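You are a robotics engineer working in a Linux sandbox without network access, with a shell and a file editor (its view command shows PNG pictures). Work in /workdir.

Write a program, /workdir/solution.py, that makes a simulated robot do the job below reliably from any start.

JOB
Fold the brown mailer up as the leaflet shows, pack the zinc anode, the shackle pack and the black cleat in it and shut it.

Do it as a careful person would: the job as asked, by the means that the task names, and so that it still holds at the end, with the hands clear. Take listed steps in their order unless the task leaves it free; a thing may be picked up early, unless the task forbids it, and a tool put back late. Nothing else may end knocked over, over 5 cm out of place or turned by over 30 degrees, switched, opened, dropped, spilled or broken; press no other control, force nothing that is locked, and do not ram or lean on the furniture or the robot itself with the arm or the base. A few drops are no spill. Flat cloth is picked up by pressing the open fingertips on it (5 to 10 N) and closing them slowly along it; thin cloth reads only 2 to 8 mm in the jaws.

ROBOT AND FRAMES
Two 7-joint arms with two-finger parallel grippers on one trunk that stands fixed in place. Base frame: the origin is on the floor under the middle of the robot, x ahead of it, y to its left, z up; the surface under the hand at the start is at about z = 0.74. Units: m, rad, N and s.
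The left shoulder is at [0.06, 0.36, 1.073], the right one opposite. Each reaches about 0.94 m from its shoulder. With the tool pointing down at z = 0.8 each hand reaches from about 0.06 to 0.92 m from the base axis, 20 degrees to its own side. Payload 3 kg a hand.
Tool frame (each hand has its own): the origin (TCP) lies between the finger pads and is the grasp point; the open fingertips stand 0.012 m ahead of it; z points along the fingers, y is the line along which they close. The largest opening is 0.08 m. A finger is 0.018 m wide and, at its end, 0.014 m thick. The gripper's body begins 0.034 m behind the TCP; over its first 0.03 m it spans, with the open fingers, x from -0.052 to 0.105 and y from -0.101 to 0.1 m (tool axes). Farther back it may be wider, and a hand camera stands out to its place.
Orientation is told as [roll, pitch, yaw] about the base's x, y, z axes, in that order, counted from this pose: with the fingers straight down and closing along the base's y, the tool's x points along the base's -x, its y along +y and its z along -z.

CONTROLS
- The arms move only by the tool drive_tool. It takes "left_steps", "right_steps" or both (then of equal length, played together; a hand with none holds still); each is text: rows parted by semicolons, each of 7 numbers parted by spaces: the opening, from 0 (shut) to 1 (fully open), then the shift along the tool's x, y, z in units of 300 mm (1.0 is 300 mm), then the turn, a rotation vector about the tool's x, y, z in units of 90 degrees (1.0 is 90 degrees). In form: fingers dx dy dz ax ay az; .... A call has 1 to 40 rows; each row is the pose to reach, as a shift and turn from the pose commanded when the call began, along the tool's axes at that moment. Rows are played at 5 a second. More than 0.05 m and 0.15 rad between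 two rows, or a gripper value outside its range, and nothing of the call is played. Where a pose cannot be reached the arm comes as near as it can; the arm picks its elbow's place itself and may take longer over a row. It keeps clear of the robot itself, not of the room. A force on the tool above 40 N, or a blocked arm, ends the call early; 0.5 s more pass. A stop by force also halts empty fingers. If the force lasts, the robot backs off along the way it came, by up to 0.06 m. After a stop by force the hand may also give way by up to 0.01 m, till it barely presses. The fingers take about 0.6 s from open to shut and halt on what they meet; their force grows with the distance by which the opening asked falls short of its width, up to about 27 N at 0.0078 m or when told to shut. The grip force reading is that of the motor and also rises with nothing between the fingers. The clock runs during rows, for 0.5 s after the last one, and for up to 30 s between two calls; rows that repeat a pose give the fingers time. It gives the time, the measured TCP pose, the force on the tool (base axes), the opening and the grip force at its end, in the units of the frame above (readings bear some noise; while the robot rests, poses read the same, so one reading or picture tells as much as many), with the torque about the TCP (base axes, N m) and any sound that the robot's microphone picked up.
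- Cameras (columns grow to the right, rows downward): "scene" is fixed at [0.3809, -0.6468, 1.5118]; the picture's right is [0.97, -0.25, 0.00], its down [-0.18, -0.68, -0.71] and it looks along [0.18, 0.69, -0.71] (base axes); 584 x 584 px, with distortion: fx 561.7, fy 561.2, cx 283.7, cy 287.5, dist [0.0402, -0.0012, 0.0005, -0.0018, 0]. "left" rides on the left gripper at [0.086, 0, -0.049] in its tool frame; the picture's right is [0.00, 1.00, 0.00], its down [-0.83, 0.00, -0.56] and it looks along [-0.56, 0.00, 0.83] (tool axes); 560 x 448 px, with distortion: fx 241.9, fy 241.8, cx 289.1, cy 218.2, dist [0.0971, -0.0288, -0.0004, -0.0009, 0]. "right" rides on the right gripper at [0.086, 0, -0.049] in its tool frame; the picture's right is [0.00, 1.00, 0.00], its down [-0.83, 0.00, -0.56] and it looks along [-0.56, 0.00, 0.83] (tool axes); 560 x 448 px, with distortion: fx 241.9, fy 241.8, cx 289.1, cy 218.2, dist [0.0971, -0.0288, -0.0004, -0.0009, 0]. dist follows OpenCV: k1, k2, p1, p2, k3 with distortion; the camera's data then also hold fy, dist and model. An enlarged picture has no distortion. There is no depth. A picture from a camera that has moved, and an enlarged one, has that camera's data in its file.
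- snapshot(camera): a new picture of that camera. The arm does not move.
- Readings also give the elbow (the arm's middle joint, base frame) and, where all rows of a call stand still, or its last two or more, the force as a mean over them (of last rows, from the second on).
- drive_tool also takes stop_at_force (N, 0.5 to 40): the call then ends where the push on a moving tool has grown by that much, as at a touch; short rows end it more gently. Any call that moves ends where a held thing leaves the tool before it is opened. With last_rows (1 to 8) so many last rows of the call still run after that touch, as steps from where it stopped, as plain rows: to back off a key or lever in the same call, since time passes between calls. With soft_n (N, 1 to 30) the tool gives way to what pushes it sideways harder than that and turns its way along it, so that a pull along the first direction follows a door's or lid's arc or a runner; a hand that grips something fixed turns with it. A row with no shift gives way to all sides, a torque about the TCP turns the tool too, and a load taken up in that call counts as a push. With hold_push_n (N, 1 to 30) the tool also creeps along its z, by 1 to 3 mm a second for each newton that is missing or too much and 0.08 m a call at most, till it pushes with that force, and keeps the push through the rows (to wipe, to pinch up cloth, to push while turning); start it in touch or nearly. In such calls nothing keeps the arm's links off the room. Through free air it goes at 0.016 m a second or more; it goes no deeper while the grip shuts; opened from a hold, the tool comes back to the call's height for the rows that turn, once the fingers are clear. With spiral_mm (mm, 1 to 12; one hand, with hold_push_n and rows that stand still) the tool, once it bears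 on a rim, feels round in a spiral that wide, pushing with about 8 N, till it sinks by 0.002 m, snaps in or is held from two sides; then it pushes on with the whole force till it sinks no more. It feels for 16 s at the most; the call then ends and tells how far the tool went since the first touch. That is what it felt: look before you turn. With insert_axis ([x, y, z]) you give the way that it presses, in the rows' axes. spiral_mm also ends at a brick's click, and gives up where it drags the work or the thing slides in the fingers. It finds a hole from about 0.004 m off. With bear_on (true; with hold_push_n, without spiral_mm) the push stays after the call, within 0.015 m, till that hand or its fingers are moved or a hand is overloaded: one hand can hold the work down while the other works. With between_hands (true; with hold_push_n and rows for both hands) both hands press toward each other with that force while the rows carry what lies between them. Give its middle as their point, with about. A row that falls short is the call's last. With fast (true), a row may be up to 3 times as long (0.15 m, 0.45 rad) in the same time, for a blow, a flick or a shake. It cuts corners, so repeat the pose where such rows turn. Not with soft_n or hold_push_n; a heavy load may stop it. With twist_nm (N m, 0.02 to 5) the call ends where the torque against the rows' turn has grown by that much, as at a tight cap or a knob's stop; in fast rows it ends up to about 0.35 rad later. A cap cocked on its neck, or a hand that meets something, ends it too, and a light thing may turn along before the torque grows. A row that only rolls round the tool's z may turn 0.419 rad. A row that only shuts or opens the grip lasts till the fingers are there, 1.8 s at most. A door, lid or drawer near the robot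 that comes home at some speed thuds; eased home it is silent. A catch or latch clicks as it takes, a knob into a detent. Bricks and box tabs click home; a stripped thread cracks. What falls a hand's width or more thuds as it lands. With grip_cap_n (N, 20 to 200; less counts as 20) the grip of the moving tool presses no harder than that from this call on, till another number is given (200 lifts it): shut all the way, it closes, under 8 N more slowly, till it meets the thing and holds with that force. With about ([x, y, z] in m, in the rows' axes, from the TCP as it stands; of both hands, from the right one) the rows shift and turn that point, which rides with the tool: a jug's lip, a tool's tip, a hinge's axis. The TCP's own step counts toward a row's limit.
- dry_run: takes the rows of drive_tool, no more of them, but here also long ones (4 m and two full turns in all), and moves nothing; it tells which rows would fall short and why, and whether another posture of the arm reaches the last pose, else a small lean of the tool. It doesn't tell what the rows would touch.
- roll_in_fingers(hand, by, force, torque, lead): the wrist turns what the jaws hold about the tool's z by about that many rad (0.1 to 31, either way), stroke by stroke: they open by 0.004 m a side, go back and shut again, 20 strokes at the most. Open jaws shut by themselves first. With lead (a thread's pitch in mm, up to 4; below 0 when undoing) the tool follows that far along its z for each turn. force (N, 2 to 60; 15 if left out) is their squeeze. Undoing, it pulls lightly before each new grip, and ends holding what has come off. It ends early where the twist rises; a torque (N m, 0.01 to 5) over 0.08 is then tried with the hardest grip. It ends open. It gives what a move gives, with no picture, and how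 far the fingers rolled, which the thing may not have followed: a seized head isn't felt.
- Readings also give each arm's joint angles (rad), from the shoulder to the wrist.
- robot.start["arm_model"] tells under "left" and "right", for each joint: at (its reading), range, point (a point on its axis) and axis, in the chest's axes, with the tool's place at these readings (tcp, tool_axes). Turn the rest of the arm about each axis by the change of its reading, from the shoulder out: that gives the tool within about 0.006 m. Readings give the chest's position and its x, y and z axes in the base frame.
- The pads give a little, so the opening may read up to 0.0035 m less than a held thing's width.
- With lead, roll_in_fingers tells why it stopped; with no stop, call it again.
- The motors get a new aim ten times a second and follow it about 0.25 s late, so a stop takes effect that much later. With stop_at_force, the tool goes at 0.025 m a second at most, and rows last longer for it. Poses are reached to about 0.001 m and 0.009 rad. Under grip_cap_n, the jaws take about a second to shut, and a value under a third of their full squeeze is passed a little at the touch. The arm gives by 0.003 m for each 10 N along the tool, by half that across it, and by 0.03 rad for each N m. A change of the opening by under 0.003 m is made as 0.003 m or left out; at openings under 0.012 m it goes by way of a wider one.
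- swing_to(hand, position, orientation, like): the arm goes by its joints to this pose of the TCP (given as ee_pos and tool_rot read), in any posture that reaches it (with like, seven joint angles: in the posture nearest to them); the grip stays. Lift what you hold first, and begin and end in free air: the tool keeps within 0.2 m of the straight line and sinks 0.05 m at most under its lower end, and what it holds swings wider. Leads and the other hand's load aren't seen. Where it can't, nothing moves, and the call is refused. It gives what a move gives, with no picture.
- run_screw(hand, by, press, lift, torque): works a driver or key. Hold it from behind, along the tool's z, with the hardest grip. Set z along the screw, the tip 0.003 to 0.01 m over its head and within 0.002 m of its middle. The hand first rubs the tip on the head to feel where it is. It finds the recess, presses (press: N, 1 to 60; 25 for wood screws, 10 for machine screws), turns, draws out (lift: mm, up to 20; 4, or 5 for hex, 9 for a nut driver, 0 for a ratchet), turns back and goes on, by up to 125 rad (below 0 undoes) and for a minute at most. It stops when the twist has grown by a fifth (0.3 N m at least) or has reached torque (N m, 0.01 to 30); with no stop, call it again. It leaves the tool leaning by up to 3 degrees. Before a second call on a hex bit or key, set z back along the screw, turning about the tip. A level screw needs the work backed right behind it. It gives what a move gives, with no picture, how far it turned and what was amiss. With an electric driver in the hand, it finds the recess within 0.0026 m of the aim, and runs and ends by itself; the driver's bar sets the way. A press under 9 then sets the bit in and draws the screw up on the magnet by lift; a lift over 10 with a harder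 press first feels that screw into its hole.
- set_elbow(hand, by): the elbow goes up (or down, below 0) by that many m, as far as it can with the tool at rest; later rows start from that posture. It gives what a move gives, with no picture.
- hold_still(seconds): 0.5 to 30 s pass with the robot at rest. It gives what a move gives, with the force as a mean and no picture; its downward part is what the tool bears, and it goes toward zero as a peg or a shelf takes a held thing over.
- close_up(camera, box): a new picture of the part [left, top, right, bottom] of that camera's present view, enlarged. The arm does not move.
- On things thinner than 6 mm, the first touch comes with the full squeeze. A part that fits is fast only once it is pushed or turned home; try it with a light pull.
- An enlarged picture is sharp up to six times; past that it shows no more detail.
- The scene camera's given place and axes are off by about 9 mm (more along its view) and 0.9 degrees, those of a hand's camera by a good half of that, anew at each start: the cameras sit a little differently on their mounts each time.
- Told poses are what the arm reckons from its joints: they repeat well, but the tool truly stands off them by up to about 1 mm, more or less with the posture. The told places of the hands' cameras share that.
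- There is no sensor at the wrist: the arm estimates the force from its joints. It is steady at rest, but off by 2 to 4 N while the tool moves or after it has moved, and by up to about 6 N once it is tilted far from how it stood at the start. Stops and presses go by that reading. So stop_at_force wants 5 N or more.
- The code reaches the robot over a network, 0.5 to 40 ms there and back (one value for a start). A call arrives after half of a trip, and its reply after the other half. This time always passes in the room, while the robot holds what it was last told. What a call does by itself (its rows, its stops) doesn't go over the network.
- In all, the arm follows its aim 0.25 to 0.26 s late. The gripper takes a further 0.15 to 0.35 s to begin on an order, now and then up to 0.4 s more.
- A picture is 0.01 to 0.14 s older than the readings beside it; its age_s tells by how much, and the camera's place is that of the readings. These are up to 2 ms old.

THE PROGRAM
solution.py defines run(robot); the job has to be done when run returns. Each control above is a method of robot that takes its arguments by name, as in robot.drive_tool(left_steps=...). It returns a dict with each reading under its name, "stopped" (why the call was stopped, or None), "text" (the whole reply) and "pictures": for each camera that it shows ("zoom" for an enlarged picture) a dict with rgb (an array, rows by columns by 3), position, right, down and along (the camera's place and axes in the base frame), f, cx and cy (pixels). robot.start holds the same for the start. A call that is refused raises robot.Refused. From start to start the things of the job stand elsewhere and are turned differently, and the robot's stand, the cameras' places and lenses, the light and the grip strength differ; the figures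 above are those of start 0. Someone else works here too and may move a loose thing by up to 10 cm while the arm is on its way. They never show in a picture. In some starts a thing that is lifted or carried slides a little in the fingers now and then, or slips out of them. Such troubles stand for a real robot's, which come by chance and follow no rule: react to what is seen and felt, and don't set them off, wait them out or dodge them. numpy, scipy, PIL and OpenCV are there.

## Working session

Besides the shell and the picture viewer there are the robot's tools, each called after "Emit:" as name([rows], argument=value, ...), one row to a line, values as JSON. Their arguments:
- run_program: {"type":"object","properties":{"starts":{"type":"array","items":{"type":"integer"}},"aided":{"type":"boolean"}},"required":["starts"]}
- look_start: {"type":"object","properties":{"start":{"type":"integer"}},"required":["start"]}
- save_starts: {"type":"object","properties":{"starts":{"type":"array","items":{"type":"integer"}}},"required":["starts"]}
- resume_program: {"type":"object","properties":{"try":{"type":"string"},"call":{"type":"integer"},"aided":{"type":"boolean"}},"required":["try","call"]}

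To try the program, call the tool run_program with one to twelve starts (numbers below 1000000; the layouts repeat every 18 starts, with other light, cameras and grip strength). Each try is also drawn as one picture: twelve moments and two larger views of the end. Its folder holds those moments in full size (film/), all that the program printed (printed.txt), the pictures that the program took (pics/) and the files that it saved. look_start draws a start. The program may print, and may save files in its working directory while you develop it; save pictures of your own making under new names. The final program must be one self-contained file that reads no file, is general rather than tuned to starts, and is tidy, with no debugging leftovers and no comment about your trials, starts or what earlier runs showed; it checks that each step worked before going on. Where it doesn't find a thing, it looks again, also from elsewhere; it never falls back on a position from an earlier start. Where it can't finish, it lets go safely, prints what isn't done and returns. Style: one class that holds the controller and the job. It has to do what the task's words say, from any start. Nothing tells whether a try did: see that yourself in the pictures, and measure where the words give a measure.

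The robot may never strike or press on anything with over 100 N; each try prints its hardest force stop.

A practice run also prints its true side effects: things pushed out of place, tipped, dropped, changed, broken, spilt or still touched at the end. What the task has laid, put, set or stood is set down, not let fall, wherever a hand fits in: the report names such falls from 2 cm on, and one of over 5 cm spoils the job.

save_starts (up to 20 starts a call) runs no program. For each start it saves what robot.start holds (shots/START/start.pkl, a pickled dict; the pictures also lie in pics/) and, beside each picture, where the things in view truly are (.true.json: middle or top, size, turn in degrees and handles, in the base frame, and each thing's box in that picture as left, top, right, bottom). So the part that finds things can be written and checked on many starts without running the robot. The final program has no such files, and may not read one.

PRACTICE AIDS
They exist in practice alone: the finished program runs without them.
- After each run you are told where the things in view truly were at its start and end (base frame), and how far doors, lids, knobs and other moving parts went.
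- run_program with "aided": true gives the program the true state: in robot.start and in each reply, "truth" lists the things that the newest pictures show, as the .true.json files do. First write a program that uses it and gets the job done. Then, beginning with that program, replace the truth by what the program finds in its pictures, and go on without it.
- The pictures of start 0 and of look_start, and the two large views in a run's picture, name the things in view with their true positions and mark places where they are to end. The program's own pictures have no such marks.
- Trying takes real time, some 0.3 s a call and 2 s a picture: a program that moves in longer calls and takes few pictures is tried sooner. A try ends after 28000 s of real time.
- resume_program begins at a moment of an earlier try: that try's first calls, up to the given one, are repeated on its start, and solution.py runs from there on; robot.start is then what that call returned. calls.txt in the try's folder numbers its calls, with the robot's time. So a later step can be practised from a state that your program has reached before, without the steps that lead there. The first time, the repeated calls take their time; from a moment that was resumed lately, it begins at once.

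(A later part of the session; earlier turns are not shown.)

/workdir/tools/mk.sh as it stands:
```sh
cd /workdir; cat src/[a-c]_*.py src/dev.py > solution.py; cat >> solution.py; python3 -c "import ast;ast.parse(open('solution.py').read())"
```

```bash
cd /workdir && cat src/c_pack.py
```

```text
    # The items

    def cramped(self, pose):
        """How far an upright hand reaches in over the standing mailer."""
        x, y = (HAND @ attitude(pose)[:2, :2].T + pose[:2] - self.centre).T
        return np.minimum(0.15 - np.abs(y), 0.09 - np.abs(x)).max() if self.standing else -1

    def grasp(self, name, place):
        """The hand and its pose for an item; the hand turns a little askew where that keeps it over free bench."""
        side = LEFT if place[1] > (self.centre[1] if self.standing else self.lane) else RIGHT
        options = []
        for askew, flip in itertools.product((0, -15, 15, -28, 28), range(-3, 4)):
            pose = self.aim([*place[:2], self.table + 0.007], place[2] + askew + 180 * flip, opening=(ITEMS[name].width + 0.036) / 0.08, tool=(-0.008, 0, TIP))
            y = HAND @ attitude(pose)[1, :2] + pose[1]
            crowding = max(0, 3 * (self.overreach(pose) + 0.005), y.max() - self.mat[1] - 0.1, self.mat[0] - 0.1 - y.min(), self.cramped(pose))
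            if -75 <= side * pose[3] <= 185:
                options.append((crowding + abs(askew) * 0.0003 + abs(pose[3] - side * 40) * 0.00001, pose))
        return side, min(options, key=lambda option: option[0])[1]

    def find(self, name):
        """Look at an item from right above, and search the bench if it is gone. The hand stays over it."""
        shape, busy = SHAPES[name], None
        for attempt in range(5):
            expected = self.places[name]
            side, pose = self.grasp(name, expected)
            if busy != side:
                if busy:
                    self.retire(busy, lift=0)
                self.reset(side, pose[3])
            height = 0.34 if self.standing and abs(expected[1] - self.centre[1]) < 0.25 else 0.29
            view = self.look(side, self.eye(side, expected[:2], height, pose[3] if expected[0] < 0.66 else side * 90))
            score, place = self.search(view, shape, expected[:2], (0.13, 0.13), range(0, 180, 6))
            busy = side
            if score < (0.68 if attempt else 0.8):
                self.note("not found %s %.2f %s" % (name, score, place))
                self.retire(side, lift=0)
                self.spot(name, self.tour())
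                busy = None
                continue
            self.places[name] = place = self.fit([view], shape, place, (0.005, 0.003))[1]
            self.note("found %s %.2f %s" % (name, score, place))
            if np.linalg.norm(place[:2] - expected[:2]) < 0.035 and self.grasp(name, place)[0] == side:
                return self.grasp(name, place)
        raise Failure(f"the {name} was not found")

    def check_held(self):
        side, name = self.held
        if self.gap(side) < 0.006:
            raise Failure(f"the {name} is not in the jaws")

    def pick(self, name):
        """Take an item and raise it a little; where it lies too near the standing mailer, slide the mailer away first.
        Gives the hand, or None if the item is in the mailer."""
        side, pose = self.find(name)
        if self.cramped(pose) > 0:
            self.retire(side, lift=0)
            if (np.abs((self.places[name][:2] - self.centre) @ spin(self.yaw)[:2, :2]) < (0.085, 0.05)).all():
                return None
            aside = np.clip(self.places[name][1] + side * 0.27 - self.lane, -0.14, 0.14)
            self.carry(side, wrap(-90 - self.yaw), np.array([WORK, self.lane + aside]))
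            self.locate()
            side, pose = self.find(name)
        self.go(side, pose + [0, 0, 0.12, 0, 0, 0, 0], pose + [0, 0, 0.04, 0, 0, 0, 0], pose + [0, 0, 0.018, 0, 0, 0, 0])
        if self.go(side, pose, step=0.005, stop_at_force=12):
            self.go(side, self.shifted(side, (0, 0, 0.003)))
        self.grip(side, 0)
        self.note("gripped %.4f" % self.gap(side))
        if not -0.004 < self.gap(side) - ITEMS[name].held < 0.005:
            raise Failure(f"the {name} was missed")
        self.held = side, name
        self.go(side, self.shifted(side, (0, 0, 0.028)), step=0.012)
        self.check_held()
        return side

    def let_go(self, room):
        """Open the jaws by room, and remember where the item is."""
        side, name = self.held
        self.held, self.places[name] = None, np.r_[self.pose[side][:2], self.pose[side][3] % 180]
        self.grip(side, min(1.0, (self.gap(side) + room) / 0.08))

    def set_down(self):
        """Lower the held item till it touches, and let go."""
        side = self.held[0]
        if self.gap(side) > 0.006:
            self.go(side, self.shifted(side, (0, 0, self.table + 0.008 + TIP - self.pose[side][2])), step=0.006, stop_at_force=8)
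        self.let_go(0.025)

    def clearance(self, name, place):
        """How far an item at this place keeps from the mailer's way, from the hands' work and from the other items."""
        corners = np.multiply([(-1, -1), (1, -1), (1, 1), (-1, 1)], ITEMS[name][:2]) / 2 @ spin(place[2])[:2, :2].T + place[:2]
        outline = OUTLINE @ spin(self.yaw)[:2, :2].T
        slide = cv2.convexHull(np.float32([*(outline + self.centre), *(outline + self.route(self.edge_place(), wrap(-90 - self.yaw), OUTLINE)[0][0])]))
        aside = np.abs(corners[:, 1] - self.lane).min()
        return min(aside - 0.26, max(aside - 0.355, WORK - 0.062 - corners[:, 0].max(), corners[:, 0].min() - WORK + 0.004),
                   *(-cv2.pointPolygonTest(slide, tuple(corner), True) - 0.012 for corner in corners),
                   *(np.linalg.norm(place[:2] - other[:2]) - 0.06 for key, other in self.places.items() if key != name))

    def park(self, name):
        """Set an item aside."""
        side = self.pick(name)
        if not side:
            return
        spots = [np.array([x, y, 0]) for x in np.arange(max(0.41, self.edge + 0.06), self.edge + 0.37, 0.01) for y in self.lane - side * np.arange(0.29, 0.4, 0.01)
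                 if y == self.lane - side * 0.29 or self.mat[0] + 0.05 < y < self.mat[1] - 0.05]
        others = [other[:2] for key, other in self.places.items() if key != name]
        spot = max(spots, key=lambda spot: min(self.clearance(name, spot), np.linalg.norm(others - spot[:2], axis=1).min() - 0.085, 0.015)
                   - 0.01 * np.linalg.norm(spot[:2] - self.places[name][:2]))
        self.go(side, self.aim([*spot[:2], self.table + 0.036], 0, tool=(-0.008, 0, TIP)), step=0.025)
        self.check_held()
        self.set_down()
        self.note("parked %s %s" % (name, spot))
        self.retire(side)

    def clear_way(self):
        """Set aside the items that lie in the way of the folding, also those that have been moved there since."""
        view = self.locate()
        for name in ITEMS:
            score, place = self.search(view, SHAPES[name], self.places[name][:2], (0.12, 0.12), range(0, 180, 10))
            if score > 0.85 and np.linalg.norm(place[:2] - self.places[name][:2]) > 0.025:
                self.note("MOVED %s %.2f %s" % (name, score, place))
                self.places[name] = place
                self.parked.discard(name)
        for name in ITEMS:
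            if name not in self.parked and self.clearance(name, self.places[name]) < 0:
                self.park(name)
            self.parked.add(name)

    def gained(self):
        """Whether something has come into the mailer since the last look into it."""
        view, floor = self.locate(), self.patch(np.arange(-0.08, 0.081, 0.002), np.arange(-0.05, 0.051, 0.002), 0.015)
        before, self.contents = self.contents, np.array([self.sample(view, tint, floor) for tint in ((4, 0, -4), (0, 2, 0))])
        if before is None:
            return False
        changed = cv2.erode(np.uint8(np.abs(self.contents - before).max(axis=0) > 1), np.ones((3, 3), np.uint8))
        self.note("gained %d" % changed.sum())
        return changed.sum() > 40

    def pack(self, name):
        if self.gained() and np.linalg.norm(self.places[name][:2] - self.centre) < 0.14:
            return
        side = self.pick(name)
        if not side:
            return
        u, out = side * ITEMS[name].u, self.shifted(side)
        out[1] = self.centre[1] - side * max(0.26, abs(out[1] - self.centre[1]))
        way = [self.shifted(side), out, self.at(side, 0.26, -0.03, 0.034, 0), self.at(side, 0.22, -0.02, 0.09, 0),
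               self.at(side, u, -0.012, 0.09, 0), self.at(side, u, -0.003, 0.08, 0)]
        self.go(side, *way[1:], step=0.025)
        self.go(side, self.at(side, u, -0.003, 0.021, 0), step=0.005, stop_at_force=10)
        self.note("lowered %.4f %.4f" % (self.gap(side), self.pose[side][2] - self.table - TIP))
        self.check_held()
        if self.pose[side][2] - TIP > self.table + 0.05:
            self.go(side, *way[::-1], step=0.025)
            raise Failure(f"the {name} met the mailer's rim")
        self.let_go(0.008)
        self.go(side, self.at(side, u, -0.003, 0.06, 0, opening=self.pose[side][6]), self.at(side, u, -0.023, 0.095, 0, opening=self.pose[side][6]), step=0.02)
        self.retire(side, lift=0)
        if not self.gained():
            raise Failure(f"the {name} is not in the mailer")

    # The lid

    def tuck_hold(self, side, opening=0.0, back=0.0):
        """The jaws on the tuck from above, across the middle, so that they are near the other hand's wing."""
        return self.at(side, -0.03, 0.054, 0.191, 90, -8, 0, opening, (0, 0, TIP + back))

    def hold_tuck(self, side):
        self.approach({side: self.tuck_hold(side, 0.6, 0.05)}, 0.0)
        self.go(side, self.tuck_hold(side, 0.6), step=0.025)
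        self.pinch(side, "tuck")
        self.note("tuck held")

    def wing_push(self, side, angle, gap=0.0):
        """The front finger against the wing, folded by this angle; the rear finger stays behind the lid."""
        turn, edge = np.radians(angle), 0.012 * (angle < 90)
        along, normal = self.direction(side, np.cos(turn), -np.sin(turn), 0), self.direction(side, np.sin(turn), np.cos(turn), 0)
        hinge = self.point(side * 0.082, 0.054, 0.128)
        pose = self.aim(hinge + (0.034 + edge) * along, side * 90 + wrap(self.yaw + 90), -65, 0, 0.65, (-0.0075, side * (0.026 + edge), TIP))
        return self.against(pose, hinge + 0.053 * along, normal, along, gap, (side,))

    def fold_wing(self, side):
        """Swing the wing round and squeeze it nearly flat on the lid, so that it springs back to a right angle."""
        start = self.wing_push(side, 0, 0.012)
        self.approach({side: self.backed(start, 0.04)}, 0.0)
        self.go(side, start, step=0.025)
        self.note("behind")
        for a in (45, 90, 135):
            self.go(side, *[self.wing_push(side, angle) for angle in np.linspace(a - 45, a, 7)], step=0.008)
            self.note("wing %d" % a)
            self.ang["LR"[side > 0] + "lidwg"] = a
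        self.go(side, self.at(side, 0.059, 0.0554 - 0.0055, 0.128, 90, -65, 0, 0.011 / 0.08, (-0.0075, 0, TIP)))
        self.ang["LR"[side > 0] + "lidwg"] = 160
        self.wait(4)
        self.note("flat %.4f" % self.gap(side))
        self.go(side, self.wing_push(side, 135))
        self.ang["LR"[side > 0] + "lidwg"] = 92
        self.go(side, *[self.wing_push(side, angle) for angle in (120, 105, 90)], self.backed(self.wing_push(side, 90), 0.04), step=0.012)
        self.note("wing done")

    def hold_box(self, side):
        pose = self.at(side, 0.089, 0, 0.0692, 90, -40, 0, 0.65, (-0.0075, 0, TIP))
        self.approach({side: self.backed(pose, 0.04)}, 0.0)
        self.press(side, pose, 13)
        self.note("box held")

    def fold_tuck(self, side):
        def grip(angle, opening=0.0, back=0.0):
            pose = self.at(side, 0.02, 0.054, 0.192, 90, 8, 0, opening, (0, 0, TIP + back))
            return swung(pose, self.point(0, 0.054, 0.1694), self.direction(1, 1, 0, 0), angle)

        self.grip(side, 0.5)
        self.go(side, self.tuck_hold(side, 0.5, 0.015), grip(0, 0.5, 0.01), grip(0, 0.5), step=0.02)
        self.pinch(side, "tuck")
        self.go(side, *[grip(angle) for angle in range(5, 86, 5)], step=0.01)
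        self.ang["tuck"] = 85
        self.wait(2)
        self.note("tuck bent")
        self.go(side, *[grip(angle) for angle in (75, 65, 55, 48)], step=0.01)
        self.ang["tuck"] = 48
        self.grip(side, 0.35)
        self.go(side, grip(48, 0.35, 0.05), step=0.025)
        self.note("tuck done")

    def straddle(self, side, lid, tuck, gap=0.0):
        """The open jaws across the corner between lid and tuck, holding them folded by these angles."""
        first, second = np.radians(lid), np.radians(lid + tuck)
        crease = np.array([0, 0.054 - 0.1055 * np.sin(first), 0.0639 + 0.1055 * np.cos(first)])
        along, normal = np.array([0, -np.sin(second), np.cos(second)]), np.array([0, np.cos(second), np.sin(second)])
        lean = max(lid + np.degrees(np.arcsin(0.73 * np.sin(np.radians(tuck)))) - 90, -25)
        pose = self.at(side, *crease + 0.035 * along, 90, 0, -lean, 0.05 / 0.08, (0, 0.025, TIP))
        return self.against(pose, self.point(*crease + 0.055 * along), self.direction(1, *normal), self.direction(1, *along), gap, (side,))

    def lid_push(self, side, lid):
        """The rear finger on the lid, the front one clear of its edge."""
        turn = np.radians(lid)
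        return self.at(side, 0, 0.054 - 0.049 * np.sin(turn), 0.0639 + CARD / 2 + 0.049 * np.cos(turn), 90, 0, 0, 0.95, (0, -0.038, TIP))

    def lower_lid(self, side):
        start = self.straddle(side, 0, 45, 0.008)
        self.go(side, self.backed(self.straddle(side, 0, 45, 0.008), 0.04) + [-0.03, 0, 0.03, 0, 0, 0, 0], self.backed(start, 0.03))
        self.go(side, start, step=0.015)
        self.note("over tuck")
        last = 0
        for lid in (9, 18, 28, 36, 42, 48, 56, 65):
            tuck = lambda lid: np.interp(lid, [0, 18, 28, 42, 48], [45, 63, 75, 108, 121])
            self.ang.update(lid=lid, tuck=tuck(lid))
            self.go(side, *[self.straddle(side, angle, tuck(angle)) for angle in np.linspace(last, lid, 4)[1:]], step=0.007)
            last = lid
            self.note("lid %d" % lid)
        for lid in (70, 80, 90):
            self.ang.update(lid=lid, tuck=np.interp(lid, [68, 90], [100, 90]))
            self.go(side, self.lid_push(side, lid), step=0.005)
            self.note("shut %d" % lid)
        self.wait(3)
        edge = self.at(side, 0.035, -0.046, 0.0653, 90)
        self.go(side, self.shifted(side, (0, 0, 0.02)), edge + [0, 0, 0.02, 0, 0, 0, 0], step=0.02)
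        self.note("lifted")
        self.press(side, edge, 5)
        self.wait(6)
        self.note("pressed")
        self.go(side, self.shifted(side, (0, 0, 0.02)), step=0.01)
        self.note("shut")
```

```bash
cd /workdir && cat src/c_run.py src/dev.py; cat tools/l.sh tools/ed.py
```

```text
    # The steps: each one finds the mailer first and ends with a check

    def front_wall(self):
        self.shape = BLANK
        self.square_up()
        self.raise_front_wall()
        self.shape = FLAPS
        if self.card_share(self.locate(), np.linspace(-0.07, 0.07, 7), [-0.088], 0) > 0.6:
            raise Failure("the front wall did not stay up")

    def back_wall(self):
        self.settle(LEFT, 70, max(self.edge + 0.135, min(self.edge + 0.246, WORK)))
        self.raise_back_wall()
        if self.card_share(self.locate(), [-0.125, -0.118, 0.118, 0.125], [0.075, 0.085], 0.115) < 0.3:
            raise Failure("the back wall did not stay up")
        self.standing = True

    def ears(self, side):
        self.settle()
        self.hold_wall(-side)
        self.fold_ears(side)
        view = self.look(side, self.at(side, 0.2, 0, 0.16, 90))
        self.retire(side, lift=0)
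        self.let_go_wall(-side)
        if self.card_share(view, side * np.array([0.082, 0.087, 0.092]), [-0.072, -0.068, 0.072, 0.076], 0) > 0.3:
            raise Failure("an ear did not stay turned in")

    def left_side(self):
        self.settle()
        self.hold_wall(RIGHT)
        self.shape = RIGHT_FLAP
        self.lift_flap(LEFT)
        self.swing_flap(LEFT, 40, 90)
        self.wait(2)
        self.swing_flap(LEFT, 85, 38)
        self.hold_lid(RIGHT)
        self.roll_side(LEFT)
        self.let_go_lid(RIGHT)

    def right_side(self):
        self.settle()
        self.hold_wall(LEFT)
        self.shape = LEFT_RIM
        self.lift_flap(RIGHT)
        self.roll_side(RIGHT)
        self.let_go_wall(LEFT)
        self.shape = RIM

    def wing(self, side):
        self.settle()
        self.hold_tuck(-side)
        self.fold_wing(side)
        self.grip(-side, 0.6)
        self.go(-side, self.tuck_hold(-side, 0.6, 0.05), step=0.025)
        self.retire(LEFT, RIGHT, lift=0)
        if self.card_share(self.locate(), side * np.array([0.11, 0.116, 0.122]), [0.052, 0.056], 0.125) > 0.4:
            raise Failure("a wing of the lid did not stay folded")

    def lid(self):
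        self.locate()
        self.hold_tuck(RIGHT)
        self.hold_box(LEFT)
        self.fold_tuck(RIGHT)
        self.lower_lid(RIGHT)
        self.go(LEFT, self.shifted(LEFT, (0, 0, 0.02)), step=0.005)
        self.retire(LEFT, RIGHT)
        above = self.locate()
        aslant = self.look(RIGHT, self.at(RIGHT, 0.14, 0, 0.27, 90, -10))
        self.retire(RIGHT, lift=0)
        along = np.linspace(-0.04, 0.04, 9)
        if self.card_share(aslant, [-0.08], along, 0.087) > 0.2 or self.card_share(above, [-0.107, 0.107], along, 0.066) > 0.2:
            raise Failure("the lid did not stay shut")

    # The job

    def release(self):
        """Set down and let go of everything, and bring both hands to their resting places."""
        for side in NAME:
            self.sync(side)
        with suppress(Failure):
            if self.held:
                self.set_down()
        self.held = None
        busy = [side for side in NAME if np.linalg.norm(self.pose[side][:3] - self.rest(side)[:3]) > 0.01]
        for side in busy:
            with suppress(Failure):
                self.grip(side, min(1.0, (self.gap(side) + 0.025) / 0.08))
                self.sync(side)
                self.go(side, self.backed(self.pose[side], 0.06), step=0.015)
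        for side in busy:
            try:
                self.retire(side, lift=0.03)
            except Failure:
                with suppress(Failure):
                    self.go(side, self.aside(side, self.pose[side]))
                self.reset(side, side * 60)

    def persist(self, step, *arguments):
        """Do a step, and begin it anew with free hands if it fails."""
        for tries_left in range(3, -1, -1):
            try:
                return step(*arguments)
            except Failure as failure:
                self.note("RETRY %s" % failure)
                self.release()
                if not tries_left:
                    raise

    def steps(self):
        return [("find the mailer and the items", self.survey),
                ("raise the front wall", self.front_wall),
                ("raise the back wall", self.back_wall),
                ("turn in the right ears", self.ears, RIGHT),
                ("turn in the left ears", self.ears, LEFT),
                ("lock the left side", self.left_side),
                ("lock the right side", self.right_side),
                *[(f"pack the {name}", self.pack, name) for name in ITEMS],
                ("fold the right wing", self.wing, RIGHT),
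                ("fold the left wing", self.wing, LEFT),
                ("shut the lid", self.lid)]

    def work(self, first=0, last=99):
        steps = self.steps()
        for index, (title, step, *arguments) in enumerate(steps):
            if not first <= index <= last: continue  # dev
            self.note("STEP %d %s" % (index, title))
            try:
                if self.places and self.shape is not RIM:
                    self.persist(self.clear_way)
                self.persist(step, *arguments)
            except Failure as failure:
                print(f"Stopped, because {failure}. Not done: {'; '.join(step[0] for step in steps[index:])}.")
                self.note("FAILED %s" % failure)
                return
        print("The mailer is folded, packed and shut.")


SHORT = {'right':'R','left':'L','front':'F','back':'B','wall':'w','ear':'e','outer':'o','inner':'i','top':'t','lid':'lid','wing':'wg','tuck':'tuck','flap':''}
np.set_printoptions(precision=3, suppress=True, linewidth=200)
class Dev(MailerJob):
    def __init__(s, robot):
        s.lines = []; s.states = []; s.n = 0; s.th = {}; s.now = {}
        MailerJob.__init__(s, robot)
        s.keep(robot.start)
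    def keep(s, r):
        s.now = {t["name"]: t for t in r.get("truth", []) or []}
        s.th.update(s.now)
    def call(s, control, **kw):
        s.n += 1
        r = MailerJob.call(s, control, **kw); s.keep(r)
        snd = [l for l in r['text'].split('\n') if 'sound' in l.lower() or 'click' in l or 'thud' in l or 'heard' in l]
        if r.get('stopped') or 'out of reach' in r['text'] or snd:
            s.log('#%d !!' % s.n, (r.get('stopped') or '')[:110], [l[:250] for l in r['text'].split('\n') if 'out of reach' in l] or '', snd or '')
        return r
    def move(s, paths, step=0.045, **o):
        r = MailerJob.move(s, paths, step, **o)
        for h in paths:
            e = s.read(h, 'ee_pos') - s.pose[h][:3]
            if np.linalg.norm(e) > 0.0025: s.log('#%d off %s' % (s.n, NAME[h]), (e * 1e3).round(1), s.read(h, 'force'))
        return r
    def state(s):
        L = lambda a: np.round(np.array(a, float), 5).tolist()
        return dict(t=s.reading['time_s'], edge=L(s.edge), lane=L(s.lane), mat=L(s.mat), leaflet=L(s.leaflet), centre=L(s.centre), yaw=L(s.yaw), standing=s.standing, parked=list(s.parked),
                    shape=[k for k, v in globals().items() if v is s.shape][0], mount={k: L(v) for k, v in s.mount.items()}, places={k: L(v) for k, v in s.places.items()})
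    def load(s, states):
        for st in states:
            if all(abs(s.reading['time_s'] - t) < 3 for t in [st['t']]): break
        for k, v in st.items():
            setattr(s, k, {a: np.array(b) for a, b in v.items()} if isinstance(v, dict) else globals()[v] if k == 'shape' else set(v) if k == 'parked' else np.array(v) if isinstance(v, list) else v)
        for h in NAME:
            s.pose[h][3] = h * ((h * s.pose[h][3] + 110) % 360 - 110)
    def snap(s, *cams):
        for c in cams: s.call('snapshot', camera=c)
    def log(s, *a): s.lines.append(' '.join(str(x) for x in a))
    def note(s, tag, joints=False):
        a = ' '.join(''.join(SHORT[w] for w in n.split()[2:]) + '=%.0f' % t['now'] for n, t in sorted(s.now.items()) if 'now' in t and 'mailer' in n and abs(t['now']) > 1.4)
        b = s.now.get('brown mailer')
        if b is None or s.centre is None: b = ''
        else: b = 'd(%.1f %.1f %.0f) %.1f t%s' % (*((np.array(b['centre']) - np.r_[s.centre, 0.741]) * 1e3 @ spin(s.yaw)), wrap(b['yaw'] - s.yaw), b['tilt'])
        for n in ITEMS:
            if n in tag and n in s.now: a = 'true %s %s' % (s.now[n]['centre'], s.now[n]['yaw'] % 180)
        if tag.startswith(('located', 'survey', 'carried')): b += ' at %s %.1f' % (s.centre, s.yaw)
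        if tag.startswith(('STEP', 'FAILED')) and s.edge: s.states.append('#%d %s\n%s' % (s.n, tag, s.state()))
        f = ' '.join('%s(%.0f %.0f %.0f)' % (NAME[h][0], *s.read(h, 'force')) for h in NAME)
        s.log('#%d %s t%.0f %s | %s | %s' % (s.n, tag, s.reading['time_s'], a, b, f), *([s.read(h, 'joint angles').round(1) for h in NAME] if joints else []))
def run(robot):
    d = Dev(robot)
    try: job(d)
    except Failure as e:
        d.log('FAILED', e); d.snap('scene', 'left', 'right'); d.note('end', True)
    except Exception:
        import traceback; d.log(traceback.format_exc())
    finally:
        open('states.txt', 'w').write('\n'.join(d.states) + '\n')
        open('log.txt', 'w').write('\n'.join(d.lines) + '\n')
# l.sh run from to : log excerpt, compact
sed -n "/STEP $2 /,/STEP $3 /p" runs/$1/log.txt | sed -E 's/ (LBe|LFe|RBe|RFe|Low|Row)=(89|90)//g; s/; the commanded pose.*//; s/ (Liw|Riw)=9[4-9] / /g; s/ (Lwt|Rwt)=8[0-6] / /g' | cut -c1-${4:-190}
def sub(path, pairs):
    path = '/workdir/src/' + path if '/' not in path else path
    s=open(path).read()
    for a,b in pairs:
        assert s.count(a)==1, (path, a[:70], s.count(a))
        s=s.replace(a,b)
    open(path,'w').write(s)
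def between(path, a, b, new):
    path = '/workdir/src/' + path
    s=open(path).read(); i=s.index(a); j=s.index(b, i) if b else len(s)
    open(path,'w').write(s[:i]+new+s[j:])
```

```bash
cd /workdir && bash tools/mk.sh < tools/job_full.py && tail -3 solution.py
```

```text
        open('log.txt', 'w').write('\n'.join(d.lines) + '\n')
def job(d):
    d.work(); d.snap("scene")
```

Emit:
run_program(starts=[39,50,37,38], aided=true)

```text
start 39: the program ran to its end; ended at 895 s after 444 calls; force stops 0; side effects: none; picture: runs/054_start39/film.png
truly, at the start (base frame, m): brown mailer middle [0.503, -0.053, 0.741], turned -16.0 degrees; zinc anode middle [0.36, 0.155, 0.748], turned -118.0 degrees; brown mailer inside top [0.504, -0.049, 0.743], turned -16.0 degrees; shackle pack middle [0.372, -0.266, 0.748], turned -45.0 degrees; black cleat middle [0.446, 0.288, 0.748], turned 16.0 degrees; brown mailer left lid wing middle [0.45, 0.14, 0.741], turned to 0.0 degrees (shut 90.0, open 0.0); brown mailer lid middle [0.55, 0.11, 0.741], turned to -0.0 degrees (shut 90.0, open 0.0); brown mailer tuck flap middle [0.573, 0.187, 0.741], turned to -0.0 degrees (shut 90.0, open 0.0); brown mailer left back ear middle [0.417, 0.06, 0.741], turned to 0.0 degrees (shut 90.0, open 0.0); brown mailer back wall middle [0.527, 0.029, 0.741], turned to -0.0 degrees (shut 90.0, open 0.0); brown mailer right front ear middle [0.588, -0.166, 0.741], turned to -0.0 degrees (shut 90.0, open 0.0); brown mailer right inner wall middle [0.689, -0.108, 0.741], turned to 0.0 degrees (shut 90.0, open 0.0); brown mailer right wall top middle [0.656, -0.098, 0.741], turned to 0.0 degrees (shut 90.0, open 0.0); brown mailer right outer wall middle [0.623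, -0.088, 0.741], turned to -0.0 degrees (shut 90.0, open 0.0); brown mailer right lid wing middle [0.651, 0.08, 0.741], turned to 0.0 degrees (shut 90.0, open 0.0); brown mailer left outer wall middle [0.383, -0.018, 0.741], turned to -0.0 degrees (shut 90.0, open 0.0)
truly, at the end (base frame, m): brown mailer middle [0.542, -0.022, 0.741], turned -89.0 degrees; zinc anode middle [0.55, -0.012, 0.751], turned 2.0 degrees; brown mailer inside top [0.546, -0.022, 0.743], turned -89.0 degrees; shackle pack middle [0.545, -0.054, 0.751], turned 1.0 degrees; black cleat middle [0.547, 0.023, 0.751], turned 0.0 degrees; wing nut middle [0.465, 0.43, 0.751], turned -90.0 degrees; wing nut middle [0.525, 0.43, 0.751], turned -75.0 degrees; red pouring cup middle [0.605, 0.398, 0.77], turned -90.0 degrees; green fin core middle [0.374, 0.459, 0.749], turned -90.0 degrees; white vent tube middle [0.605, 0.452, 0.775], turned -90.0 degrees; brown mailer right wall top middle [0.543, -0.112, 0.805], turned to 81.0 degrees (shut 90.0, open 0.0); brass bush middle [0.46, 0.525, 0.749], turned -90.0 degrees; brown mailer right outer wall middle [0.543, -0.115, 0.773], turned to 89.6 degrees (shut 90.0, open 0.0); brass bush middle [0.515, 0.525, 0.749], turned -90.0 degrees; brown mailer right lid wing middle [0.544, -0.102, 0.78], turned to 93.7 degrees (shut 90.0, open 0.0); drilled block middle [0.605, 0.47, 0.749], turned -90.0 degrees
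truly, parts that move: brown mailer left lid wing turns from 90 (shut) to 0 (open) degrees: 0 at the start, 0 to 158.8 on the way, 92.3 at the end; brown mailer lid turns from 90 (shut) to 0 (open) degrees: -0 at the start, -1.1 to 90.4 on the way, 90.4 at the end; brown mailer tuck flap turns from 90 (shut) to 0 (open) degrees: -0 at the start, -1.3 to 115.3 on the way, 89.2 at the end; brown mailer left back ear turns from 90 (shut) to 0 (open) degrees: 0 at the start, -5.8 to 139.9 on the way, 89.5 at the end; brown mailer back wall turns from 90 (shut) to 0 (open) degrees: -0 at the start, -0 to 138.6 on the way, 90.9 at the end; brown mailer right front ear turns from 90 (shut) to 0 (open) degrees: -0 at the start, -12.3 to 151.1 on the way, 89.5 at the end; brown mailer right inner wall turns from 90 (shut) to 0 (open) degrees: 0 at the start, 0 to 109.4 on the way, 98.2 at the end; brown mailer right wall top turns from 90 (shut) to 0 (open) degrees: 0 at the start, -0.4 to 98.1 on the way, 81 at the end
The mailer is folded, packed and shut.

start 50: the program ran to its end; ended at 907 s after 418 calls; force stops 0; side effects: none; picture: runs/054_start50/film.png
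truly, at the start (base frame, m): brown mailer middle [0.685, 0.112, 0.741], turned -164.0 degrees; zinc anode middle [0.766, 0.275, 0.748], turned -10.0 degrees; brown mailer inside top [0.686, 0.108, 0.743], turned -164.0 degrees; shackle pack middle [0.531, -0.235, 0.748], turned 173.0 degrees; black cleat middle [0.733, 0.417, 0.748], turned -148.0 degrees; brown mailer right inner wall middle [0.499, 0.058, 0.741], turned to 0.0 degrees (shut 90.0, open 0.0); brown mailer right back ear middle [0.599, 0.0, 0.741], turned to 0.0 degrees (shut 90.0, open 0.0); brown mailer right wall top middle [0.532, 0.068, 0.741], turned to 0.0 degrees (shut 90.0, open 0.0); brown mailer right lid wing middle [0.631, -0.08, 0.741], turned to 0.0 degrees (shut 90.0, open 0.0); brown mailer right outer wall middle [0.565, 0.077, 0.741], turned to -0.0 degrees (shut 90.0, open 0.0); brown mailer right front ear middle [0.553, 0.161, 0.741], turned to -0.0 degrees (shut 90.0, open 0.0); brown mailer back wall middle [0.709, 0.03, 0.741], turned to -0.0 degrees (shut 90.0, open 0.0); brown mailer lid middle [0.732, -0.051, 0.741], turned to -0.0 degrees (shut 90.0, open 0.0); green fin core middle [0.524, 0.559, 0.749], turned -90.0 degrees; wing nut middle [0.615, 0.53, 0.751], turned -90.0 degrees; brown mailer tuck flap middle [0.754, -0.128, 0.741], turned to -0.0 degrees (shut 90.0, open 0.0)
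truly, at the end (base frame, m): brown mailer middle [0.53, 0.048, 0.741], turned -91.0 degrees; zinc anode middle [0.539, 0.055, 0.751], turned -1.0 degrees; black cleat middle [0.535, 0.089, 0.751], turned 179.0 degrees; brown mailer left wall top middle [0.532, 0.138, 0.805], turned to 83.8 degrees (shut 90.0, open 0.0); brown mailer left outer wall middle [0.532, 0.141, 0.773], turned to 89.6 degrees (shut 90.0, open 0.0); brown mailer left lid wing middle [0.532, 0.127, 0.78], turned to 95.6 degrees (shut 90.0, open 0.0); brown mailer left inner wall middle [0.531, 0.134, 0.774], turned to 95.5 degrees (shut 90.0, open 0.0); glass cloth middle [0.575, -0.486, 0.757], its own corners [[0.65, -0.436, 0.743], [0.616, -0.556, 0.741], [0.642, -0.596, 0.758], [0.441, -0.426, 0.742]], 33% lying open; brown mailer lid middle [0.53, 0.048, 0.804], turned to 89.9 degrees (shut 90.0, open 0.0); brown mailer right wall top middle [0.528, -0.042, 0.805], turned to 80.7 degrees (shut 90.0, open 0.0); green fin core middle [0.524, 0.559, 0.749], turned -90.0 degrees; brown mailer front wall middle [0.475, 0.049, 0.773], turned to 89.2 degrees (shut 90.0, open 0.0); wing nut middle [0.615, 0.53, 0.751], turned -90.0 degrees; brown mailer right outer wall middle [0.528, -0.046, 0.773], turned to 89.6 degrees (shut 90.0, open 0.0); brown mailer right lid wing middle [0.529, -0.033, 0.78], turned to 92.9 degrees (shut 90.0, open 0.0); brown mailer back wall middle [0.583, 0.047, 0.773], turned to 91.1 degrees (shut 90.0, open 0.0)
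truly, parts that move: brown mailer right inner wall turns from 90 (shut) to 0 (open) degrees: 0 at the start, 0 to 110.5 on the way, 98.6 at the end; brown mailer right back ear turns from 90 (shut) to 0 (open) degrees: 0 at the start, -5.8 to 142.5 on the way, 89.5 at the end; brown mailer right wall top turns from 90 (shut) to 0 (open) degrees: 0 at the start, -0.4 to 98.3 on the way, 80.7 at the end; brown mailer right lid wing turns from 90 (shut) to 0 (open) degrees: 0 at the start, -0.6 to 159.6 on the way, 92.9 at the end; brown mailer right outer wall turns from 90 (shut) to 0 (open) degrees: -0 at the start, -1.5 to 90.2 on the way, 89.6 at the end; brown mailer right front ear turns from 90 (shut) to 0 (open) degrees: -0 at the start, -12.8 to 147.1 on the way, 89.5 at the end; brown mailer back wall turns from 90 (shut) to 0 (open) degrees: -0 at the start, -0 to 138.6 on the way, 91.1 at the end; brown mailer lid turns from 90 (shut) to 0 (open) degrees: -0 at the start, -1.5 to 89.9 on the way, 89.9 at the end
The mailer is folded, packed and shut.

start 37: the program ran to its end; ended at 929 s after 441 calls; force stops 0; side effects: none; picture: runs/054_start37/film.png
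truly, at the start (base frame, m): brown mailer middle [0.666, -0.016, 0.741], turned 145.0 degrees; zinc anode middle [0.575, 0.28, 0.748], turned -118.0 degrees; brown mailer inside top [0.664, -0.019, 0.743], turned 145.0 degrees; shackle pack middle [0.653, -0.292, 0.748], turned -103.0 degrees; black cleat middle [0.752, 0.227, 0.748], turned -107.0 degrees; brown mailer left lid wing middle [0.654, -0.215, 0.741], turned to 0.0 degrees (shut 90.0, open 0.0); brown mailer tuck flap middle [0.521, -0.22, 0.741], turned to -0.0 degrees (shut 90.0, open 0.0); brown mailer lid middle [0.568, -0.154, 0.741], turned to -0.0 degrees (shut 90.0, open 0.0); brown mailer left back ear middle [0.71, -0.151, 0.741], turned to 0.0 degrees (shut 90.0, open 0.0); brown mailer back wall middle [0.616, -0.086, 0.741], turned to -0.0 degrees (shut 90.0, open 0.0); brown mailer right lid wing middle [0.482, -0.094, 0.741], turned to 0.0 degrees (shut 90.0, open 0.0); brown mailer right inner wall middle [0.508, 0.096, 0.741], turned to 0.0 degrees (shut 90.0, open 0.0); brown mailer right wall top middle [0.536, 0.076, 0.741], turned to 0.0 degrees (shut 90.0, open 0.0); brown mailer right front ear middle [0.622, 0.118, 0.741], turned to -0.0 degrees (shut 90.0, open 0.0); brown mailer left outer wall middle [0.768, -0.089, 0.741], turned to -0.0 degrees (shut 90.0, open 0.0); brown mailer right outer wall middle [0.564, 0.056, 0.741], turned to -0.0 degrees (shut 90.0, open 0.0)
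truly, at the end (base frame, m): brown mailer middle [0.541, -0.021, 0.741], turned -90.0 degrees; zinc anode middle [0.546, -0.014, 0.751], turned -1.0 degrees; shackle pack middle [0.546, -0.056, 0.751], turned 179.0 degrees; black cleat middle [0.547, 0.021, 0.751], turned -1.0 degrees; green fin core middle [0.524, 0.459, 0.749], turned -90.0 degrees; brown mailer right wall top middle [0.54, -0.112, 0.805], turned to 82.3 degrees (shut 90.0, open 0.0); wing nut middle [0.615, 0.43, 0.751], turned -90.0 degrees; brown mailer right outer wall middle [0.54, -0.115, 0.773], turned to 89.6 degrees (shut 90.0, open 0.0); brown mailer right lid wing middle [0.541, -0.103, 0.78], turned to 91.4 degrees (shut 90.0, open 0.0); brown mailer left wall top middle [0.541, 0.069, 0.805], turned to 81.1 degrees (shut 90.0, open 0.0); brown mailer left outer wall middle [0.541, 0.072, 0.773], turned to 89.6 degrees (shut 90.0, open 0.0); brown mailer left inner wall middle [0.541, 0.065, 0.775], turned to 98.2 degrees (shut 90.0, open 0.0); wing nut middle [0.675, 0.43, 0.751], turned -75.0 degrees; brown mailer left lid wing middle [0.542, 0.059, 0.78], turned to 93.4 degrees (shut 90.0, open 0.0); brass bush middle [0.61, 0.525, 0.749], turned -90.0 degrees; brown mailer lid middle [0.541, -0.021, 0.803], turned to 90.1 degrees (shut 90.0, open 0.0)
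truly, parts that move: brown mailer left lid wing turns from 90 (shut) to 0 (open) degrees: 0 at the start, 0 to 166.6 on the way, 93.4 at the end; brown mailer tuck flap turns from 90 (shut) to 0 (open) degrees: -0 at the start, -1 to 118.4 on the way, 89.5 at the end; brown mailer lid turns from 90 (shut) to 0 (open) degrees: -0 at the start, -1.2 to 90.1 on the way, 90.1 at the end; brown mailer left back ear turns from 90 (shut) to 0 (open) degrees: 0 at the start, -5.3 to 142.2 on the way, 89.5 at the end; brown mailer back wall turns from 90 (shut) to 0 (open) degrees: -0 at the start, -0 to 138.3 on the way, 91.1 at the end; brown mailer right lid wing turns from 90 (shut) to 0 (open) degrees: 0 at the start, -0.7 to 160.3 on the way, 91.4 at the end; brown mailer right inner wall turns from 90 (shut) to 0 (open) degrees: 0 at the start, 0 to 110.2 on the way, 97 at the end; brown mailer right wall top turns from 90 (shut) to 0 (open) degrees: 0 at the start, -0.3 to 98.3 on the way, 82.3 at the end
The mailer is folded, packed and shut.

start 38: the program ran to its end; ended at 983 s after 481 calls; force stops 0; side effects: none; picture: runs/054_start38/film.png
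truly, at the start (base frame, m): brown mailer middle [0.521, 0.029, 0.741], turned -100.0 degrees; zinc anode middle [0.654, 0.373, 0.748], turned -168.0 degrees; brown mailer inside top [0.525, 0.028, 0.743], turned -100.0 degrees; shackle pack middle [0.542, -0.297, 0.748], turned 14.0 degrees; black cleat middle [0.456, 0.307, 0.748], turned 122.0 degrees; brown mailer right lid wing middle [0.67, -0.104, 0.741], turned to 0.0 degrees (shut 90.0, open 0.0); brown mailer right back ear middle [0.584, -0.098, 0.741], turned to 0.0 degrees (shut 90.0, open 0.0); brown mailer left inner wall middle [0.555, 0.22, 0.741], turned to 0.0 degrees (shut 90.0, open 0.0); brown mailer right inner wall middle [0.488, -0.162, 0.741], turned to 0.0 degrees (shut 90.0, open 0.0); brown mailer right wall top middle [0.494, -0.128, 0.741], turned to 0.0 degrees (shut 90.0, open 0.0); brown mailer left wall top middle [0.549, 0.186, 0.741], turned to 0.0 degrees (shut 90.0, open 0.0); brown mailer right outer wall middle [0.5, -0.094, 0.741], turned to -0.0 degrees (shut 90.0, open 0.0); brown mailer left outer wall middle [0.543, 0.152, 0.741], turned to -0.0 degrees (shut 90.0, open 0.0); brown mailer lid middle [0.688, 0.0, 0.741], turned to -0.0 degrees (shut 90.0, open 0.0); brown mailer left back ear middle [0.624, 0.126, 0.741], turned to 0.0 degrees (shut 90.0, open 0.0); brown mailer back wall middle [0.606, 0.014, 0.741], turned to -0.0 degrees (shut 90.0, open 0.0)
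truly, at the end (base frame, m): brown mailer middle [0.544, 0.049, 0.741], turned -91.0 degrees; zinc anode middle [0.548, 0.058, 0.751], turned 180.0 degrees; brown mailer inside top [0.548, 0.048, 0.743], turned -91.0 degrees; shackle pack middle [0.55, 0.015, 0.751], turned 179.0 degrees; black cleat middle [0.549, 0.091, 0.751], turned 178.0 degrees; brown mailer left wall top middle [0.546, 0.139, 0.805], turned to 81.5 degrees (shut 90.0, open 0.0); glass cloth middle [0.525, -0.486, 0.757], its own corners [[0.6, -0.436, 0.743], [0.566, -0.556, 0.741], [0.592, -0.596, 0.758], [0.391, -0.426, 0.742]], 33% lying open; brown mailer left outer wall middle [0.546, 0.142, 0.773], turned to 89.6 degrees (shut 90.0, open 0.0); brown mailer left lid wing middle [0.547, 0.129, 0.78], turned to 93.8 degrees (shut 90.0, open 0.0); brown mailer left inner wall middle [0.546, 0.135, 0.775], turned to 97.8 degrees (shut 90.0, open 0.0); wing nut middle [0.565, 0.53, 0.751], turned -90.0 degrees; green fin core middle [0.474, 0.559, 0.749], turned -90.0 degrees; brown mailer lid middle [0.545, 0.049, 0.803], turned to 90.4 degrees (shut 90.0, open 0.0); brown mailer right wall top middle [0.543, -0.042, 0.805], turned to 81.6 degrees (shut 90.0, open 0.0); brown mailer tuck flap middle [0.493, 0.049, 0.774], turned to 89.2 degrees (shut 90.0, open 0.0); brown mailer front wall middle [0.49, 0.049, 0.773], turned to 89.5 degrees (shut 90.0, open 0.0)
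truly, parts that move: brown mailer right lid wing turns from 90 (shut) to 0 (open) degrees: 0 at the start, -0.6 to 163.3 on the way, 91.9 at the end; brown mailer right back ear turns from 90 (shut) to 0 (open) degrees: 0 at the start, -5.5 to 140.4 on the way, 89.5 at the end; brown mailer left inner wall turns from 90 (shut) to 0 (open) degrees: 0 at the start, -0.1 to 104.6 on the way, 97.8 at the end; brown mailer right inner wall turns from 90 (shut) to 0 (open) degrees: 0 at the start, -0.1 to 109.5 on the way, 97.7 at the end; brown mailer right wall top turns from 90 (shut) to 0 (open) degrees: 0 at the start, -0.4 to 98.8 on the way, 81.6 at the end; brown mailer left wall top turns from 90 (shut) to 0 (open) degrees: 0 at the start, 0 to 92.7 on the way, 81.5 at the end; brown mailer right outer wall turns from 90 (shut) to 0 (open) degrees: -0 at the start, -1.9 to 89.9 on the way, 89.6 at the end; brown mailer left outer wall turns from 90 (shut) to 0 (open) degrees: -0 at the start, -0 to 90.4 on the way, 89.6 at the end
The mailer is folded, packed and shut.
```

```bash
cd /workdir && for s in 39 50 37 38; do echo "== $s"; grep -E 'RETRY|FAILED|MOVED|not loc|not found|gained|press |left the tool|!!' runs/054_start$s/log.txt | grep -v click | cut -c1-150 | sed -E 's/\| .*//; s/ (LBe|LFe|RBe|RFe|Low|Row|Bw|Fw|Liw|Riw|Lwt|Rwt)=-?[0-9]+//g'; grep -c eased runs/054_start$s/log.txt; done
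```

```text
== 39
#74 press 0.0035 t146  
#116 press 0.0080 t249 
#323 gained 351 t680 
#323 gained 0 t680 
#338 gained 780 t708 
#338 gained 0 t708 
#353 gained 291 t736 
#406 press 0.0095 t831 Llidwg=92 Rlidwg=94 
#433 press 0.0050 t873 Llidwg=92 lid=90 tuck=89 
7
== 50
#63 press 0.0035 t141  
#104 press 0.0065 t245 
#235 !! stopped in row 1 (left hand): the held thing left the tool; the commanded pose is now the measured one  
#263 !! stopped in row 1 (right hand): the held thing left the tool; the commanded pose is now the measured one  
#269 !! stopped in row 1 (right hand): the held thing left the tool; the commanded pose is now the measured one  
#275 !! stopped in row 1 (right hand): the held thing left the tool; the commanded pose is now the measured one  
#303 gained 360 t682 
#303 gained 0 t682 
#318 gained 773 t711 
#318 gained 0 t711 
#333 gained 267 t745 
#382 press 0.0035 t842 Llidwg=96 Rlidwg=93 
#407 press 0.0020 t882 Llidwg=96 lid=90 tuck=90 
4
== 37
#74 press 0.0050 t160  
#115 press 0.0065 t264 
#246 !! stopped in row 1 (left hand): the held thing left the tool; the commanded pose is now the measured one  
#274 !! stopped in row 1 (right hand): the held thing left the tool; the commanded pose is now the measured one  
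#280 !! stopped in row 1 (right hand): the held thing left the tool; the commanded pose is now the measured one  
#283 !! stopped in row 3 (right hand): the held thing left the tool; the commanded pose is now the measured one  
#308 gained 351 t685 
#308 gained 0 t685 
#323 gained 819 t714 
#323 gained 0 t714 
#329 RETRY the black cleat was missed t726 true [0.69, 0.331, 0.748] 0.0 
#335 gained 0 t737 
#352 gained 285 t770 
#403 press 0.0065 t864 Llidwg=94 Rlidwg=91 
#420 !! stopped in row 2 (right hand): the held thing left the tool; the commanded pose is now the measured one  
#421 !! stopped in row 2 (right hand): the held thing left the tool; the commanded pose is now the measured one  
#430 press 0.0020 t907 Llidwg=93 lid=90 Rlidwg=91 tuck=90 
3
== 38
#64 press 0.0035 t127  
#105 press 0.0065 t228 
#236 !! stopped in row 1 (left hand): the held thing left the tool; the commanded pose is now the measured one  
#264 !! stopped in row 1 (right hand): the held thing left the tool; the commanded pose is now the measured one  
#284 !! stopped in row 14 (left hand): the held thing left the tool; the commanded pose is now the measured one  ['heard: thud']
#284 RETRY something slipped out of the jaws t627 
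#291 gained 0 t640 
#314 !! stopped in row 3 (left hand): the held thing left the tool; the commanded pose is now the measured one  
#314 RETRY something slipped out of the jaws t677 
#321 gained 0 t689 
#336 gained 349 t716 
#336 gained 0 t716 
#351 gained 745 t750 
#351 gained 0 t750 
#359 !! stopped in row 6 (left hand): the held thing left the tool; the commanded pose is now the measured one  
#359 RETRY something slipped out of the jaws t760 
#366 gained 0 t772 
#383 gained 319 t800 
#443 press 0.0050 t916 Llidwg=94 Rlidwg=92 
#470 press 0.0050 t958 Llidwg=94 lid=90 tuck=89 
2
```

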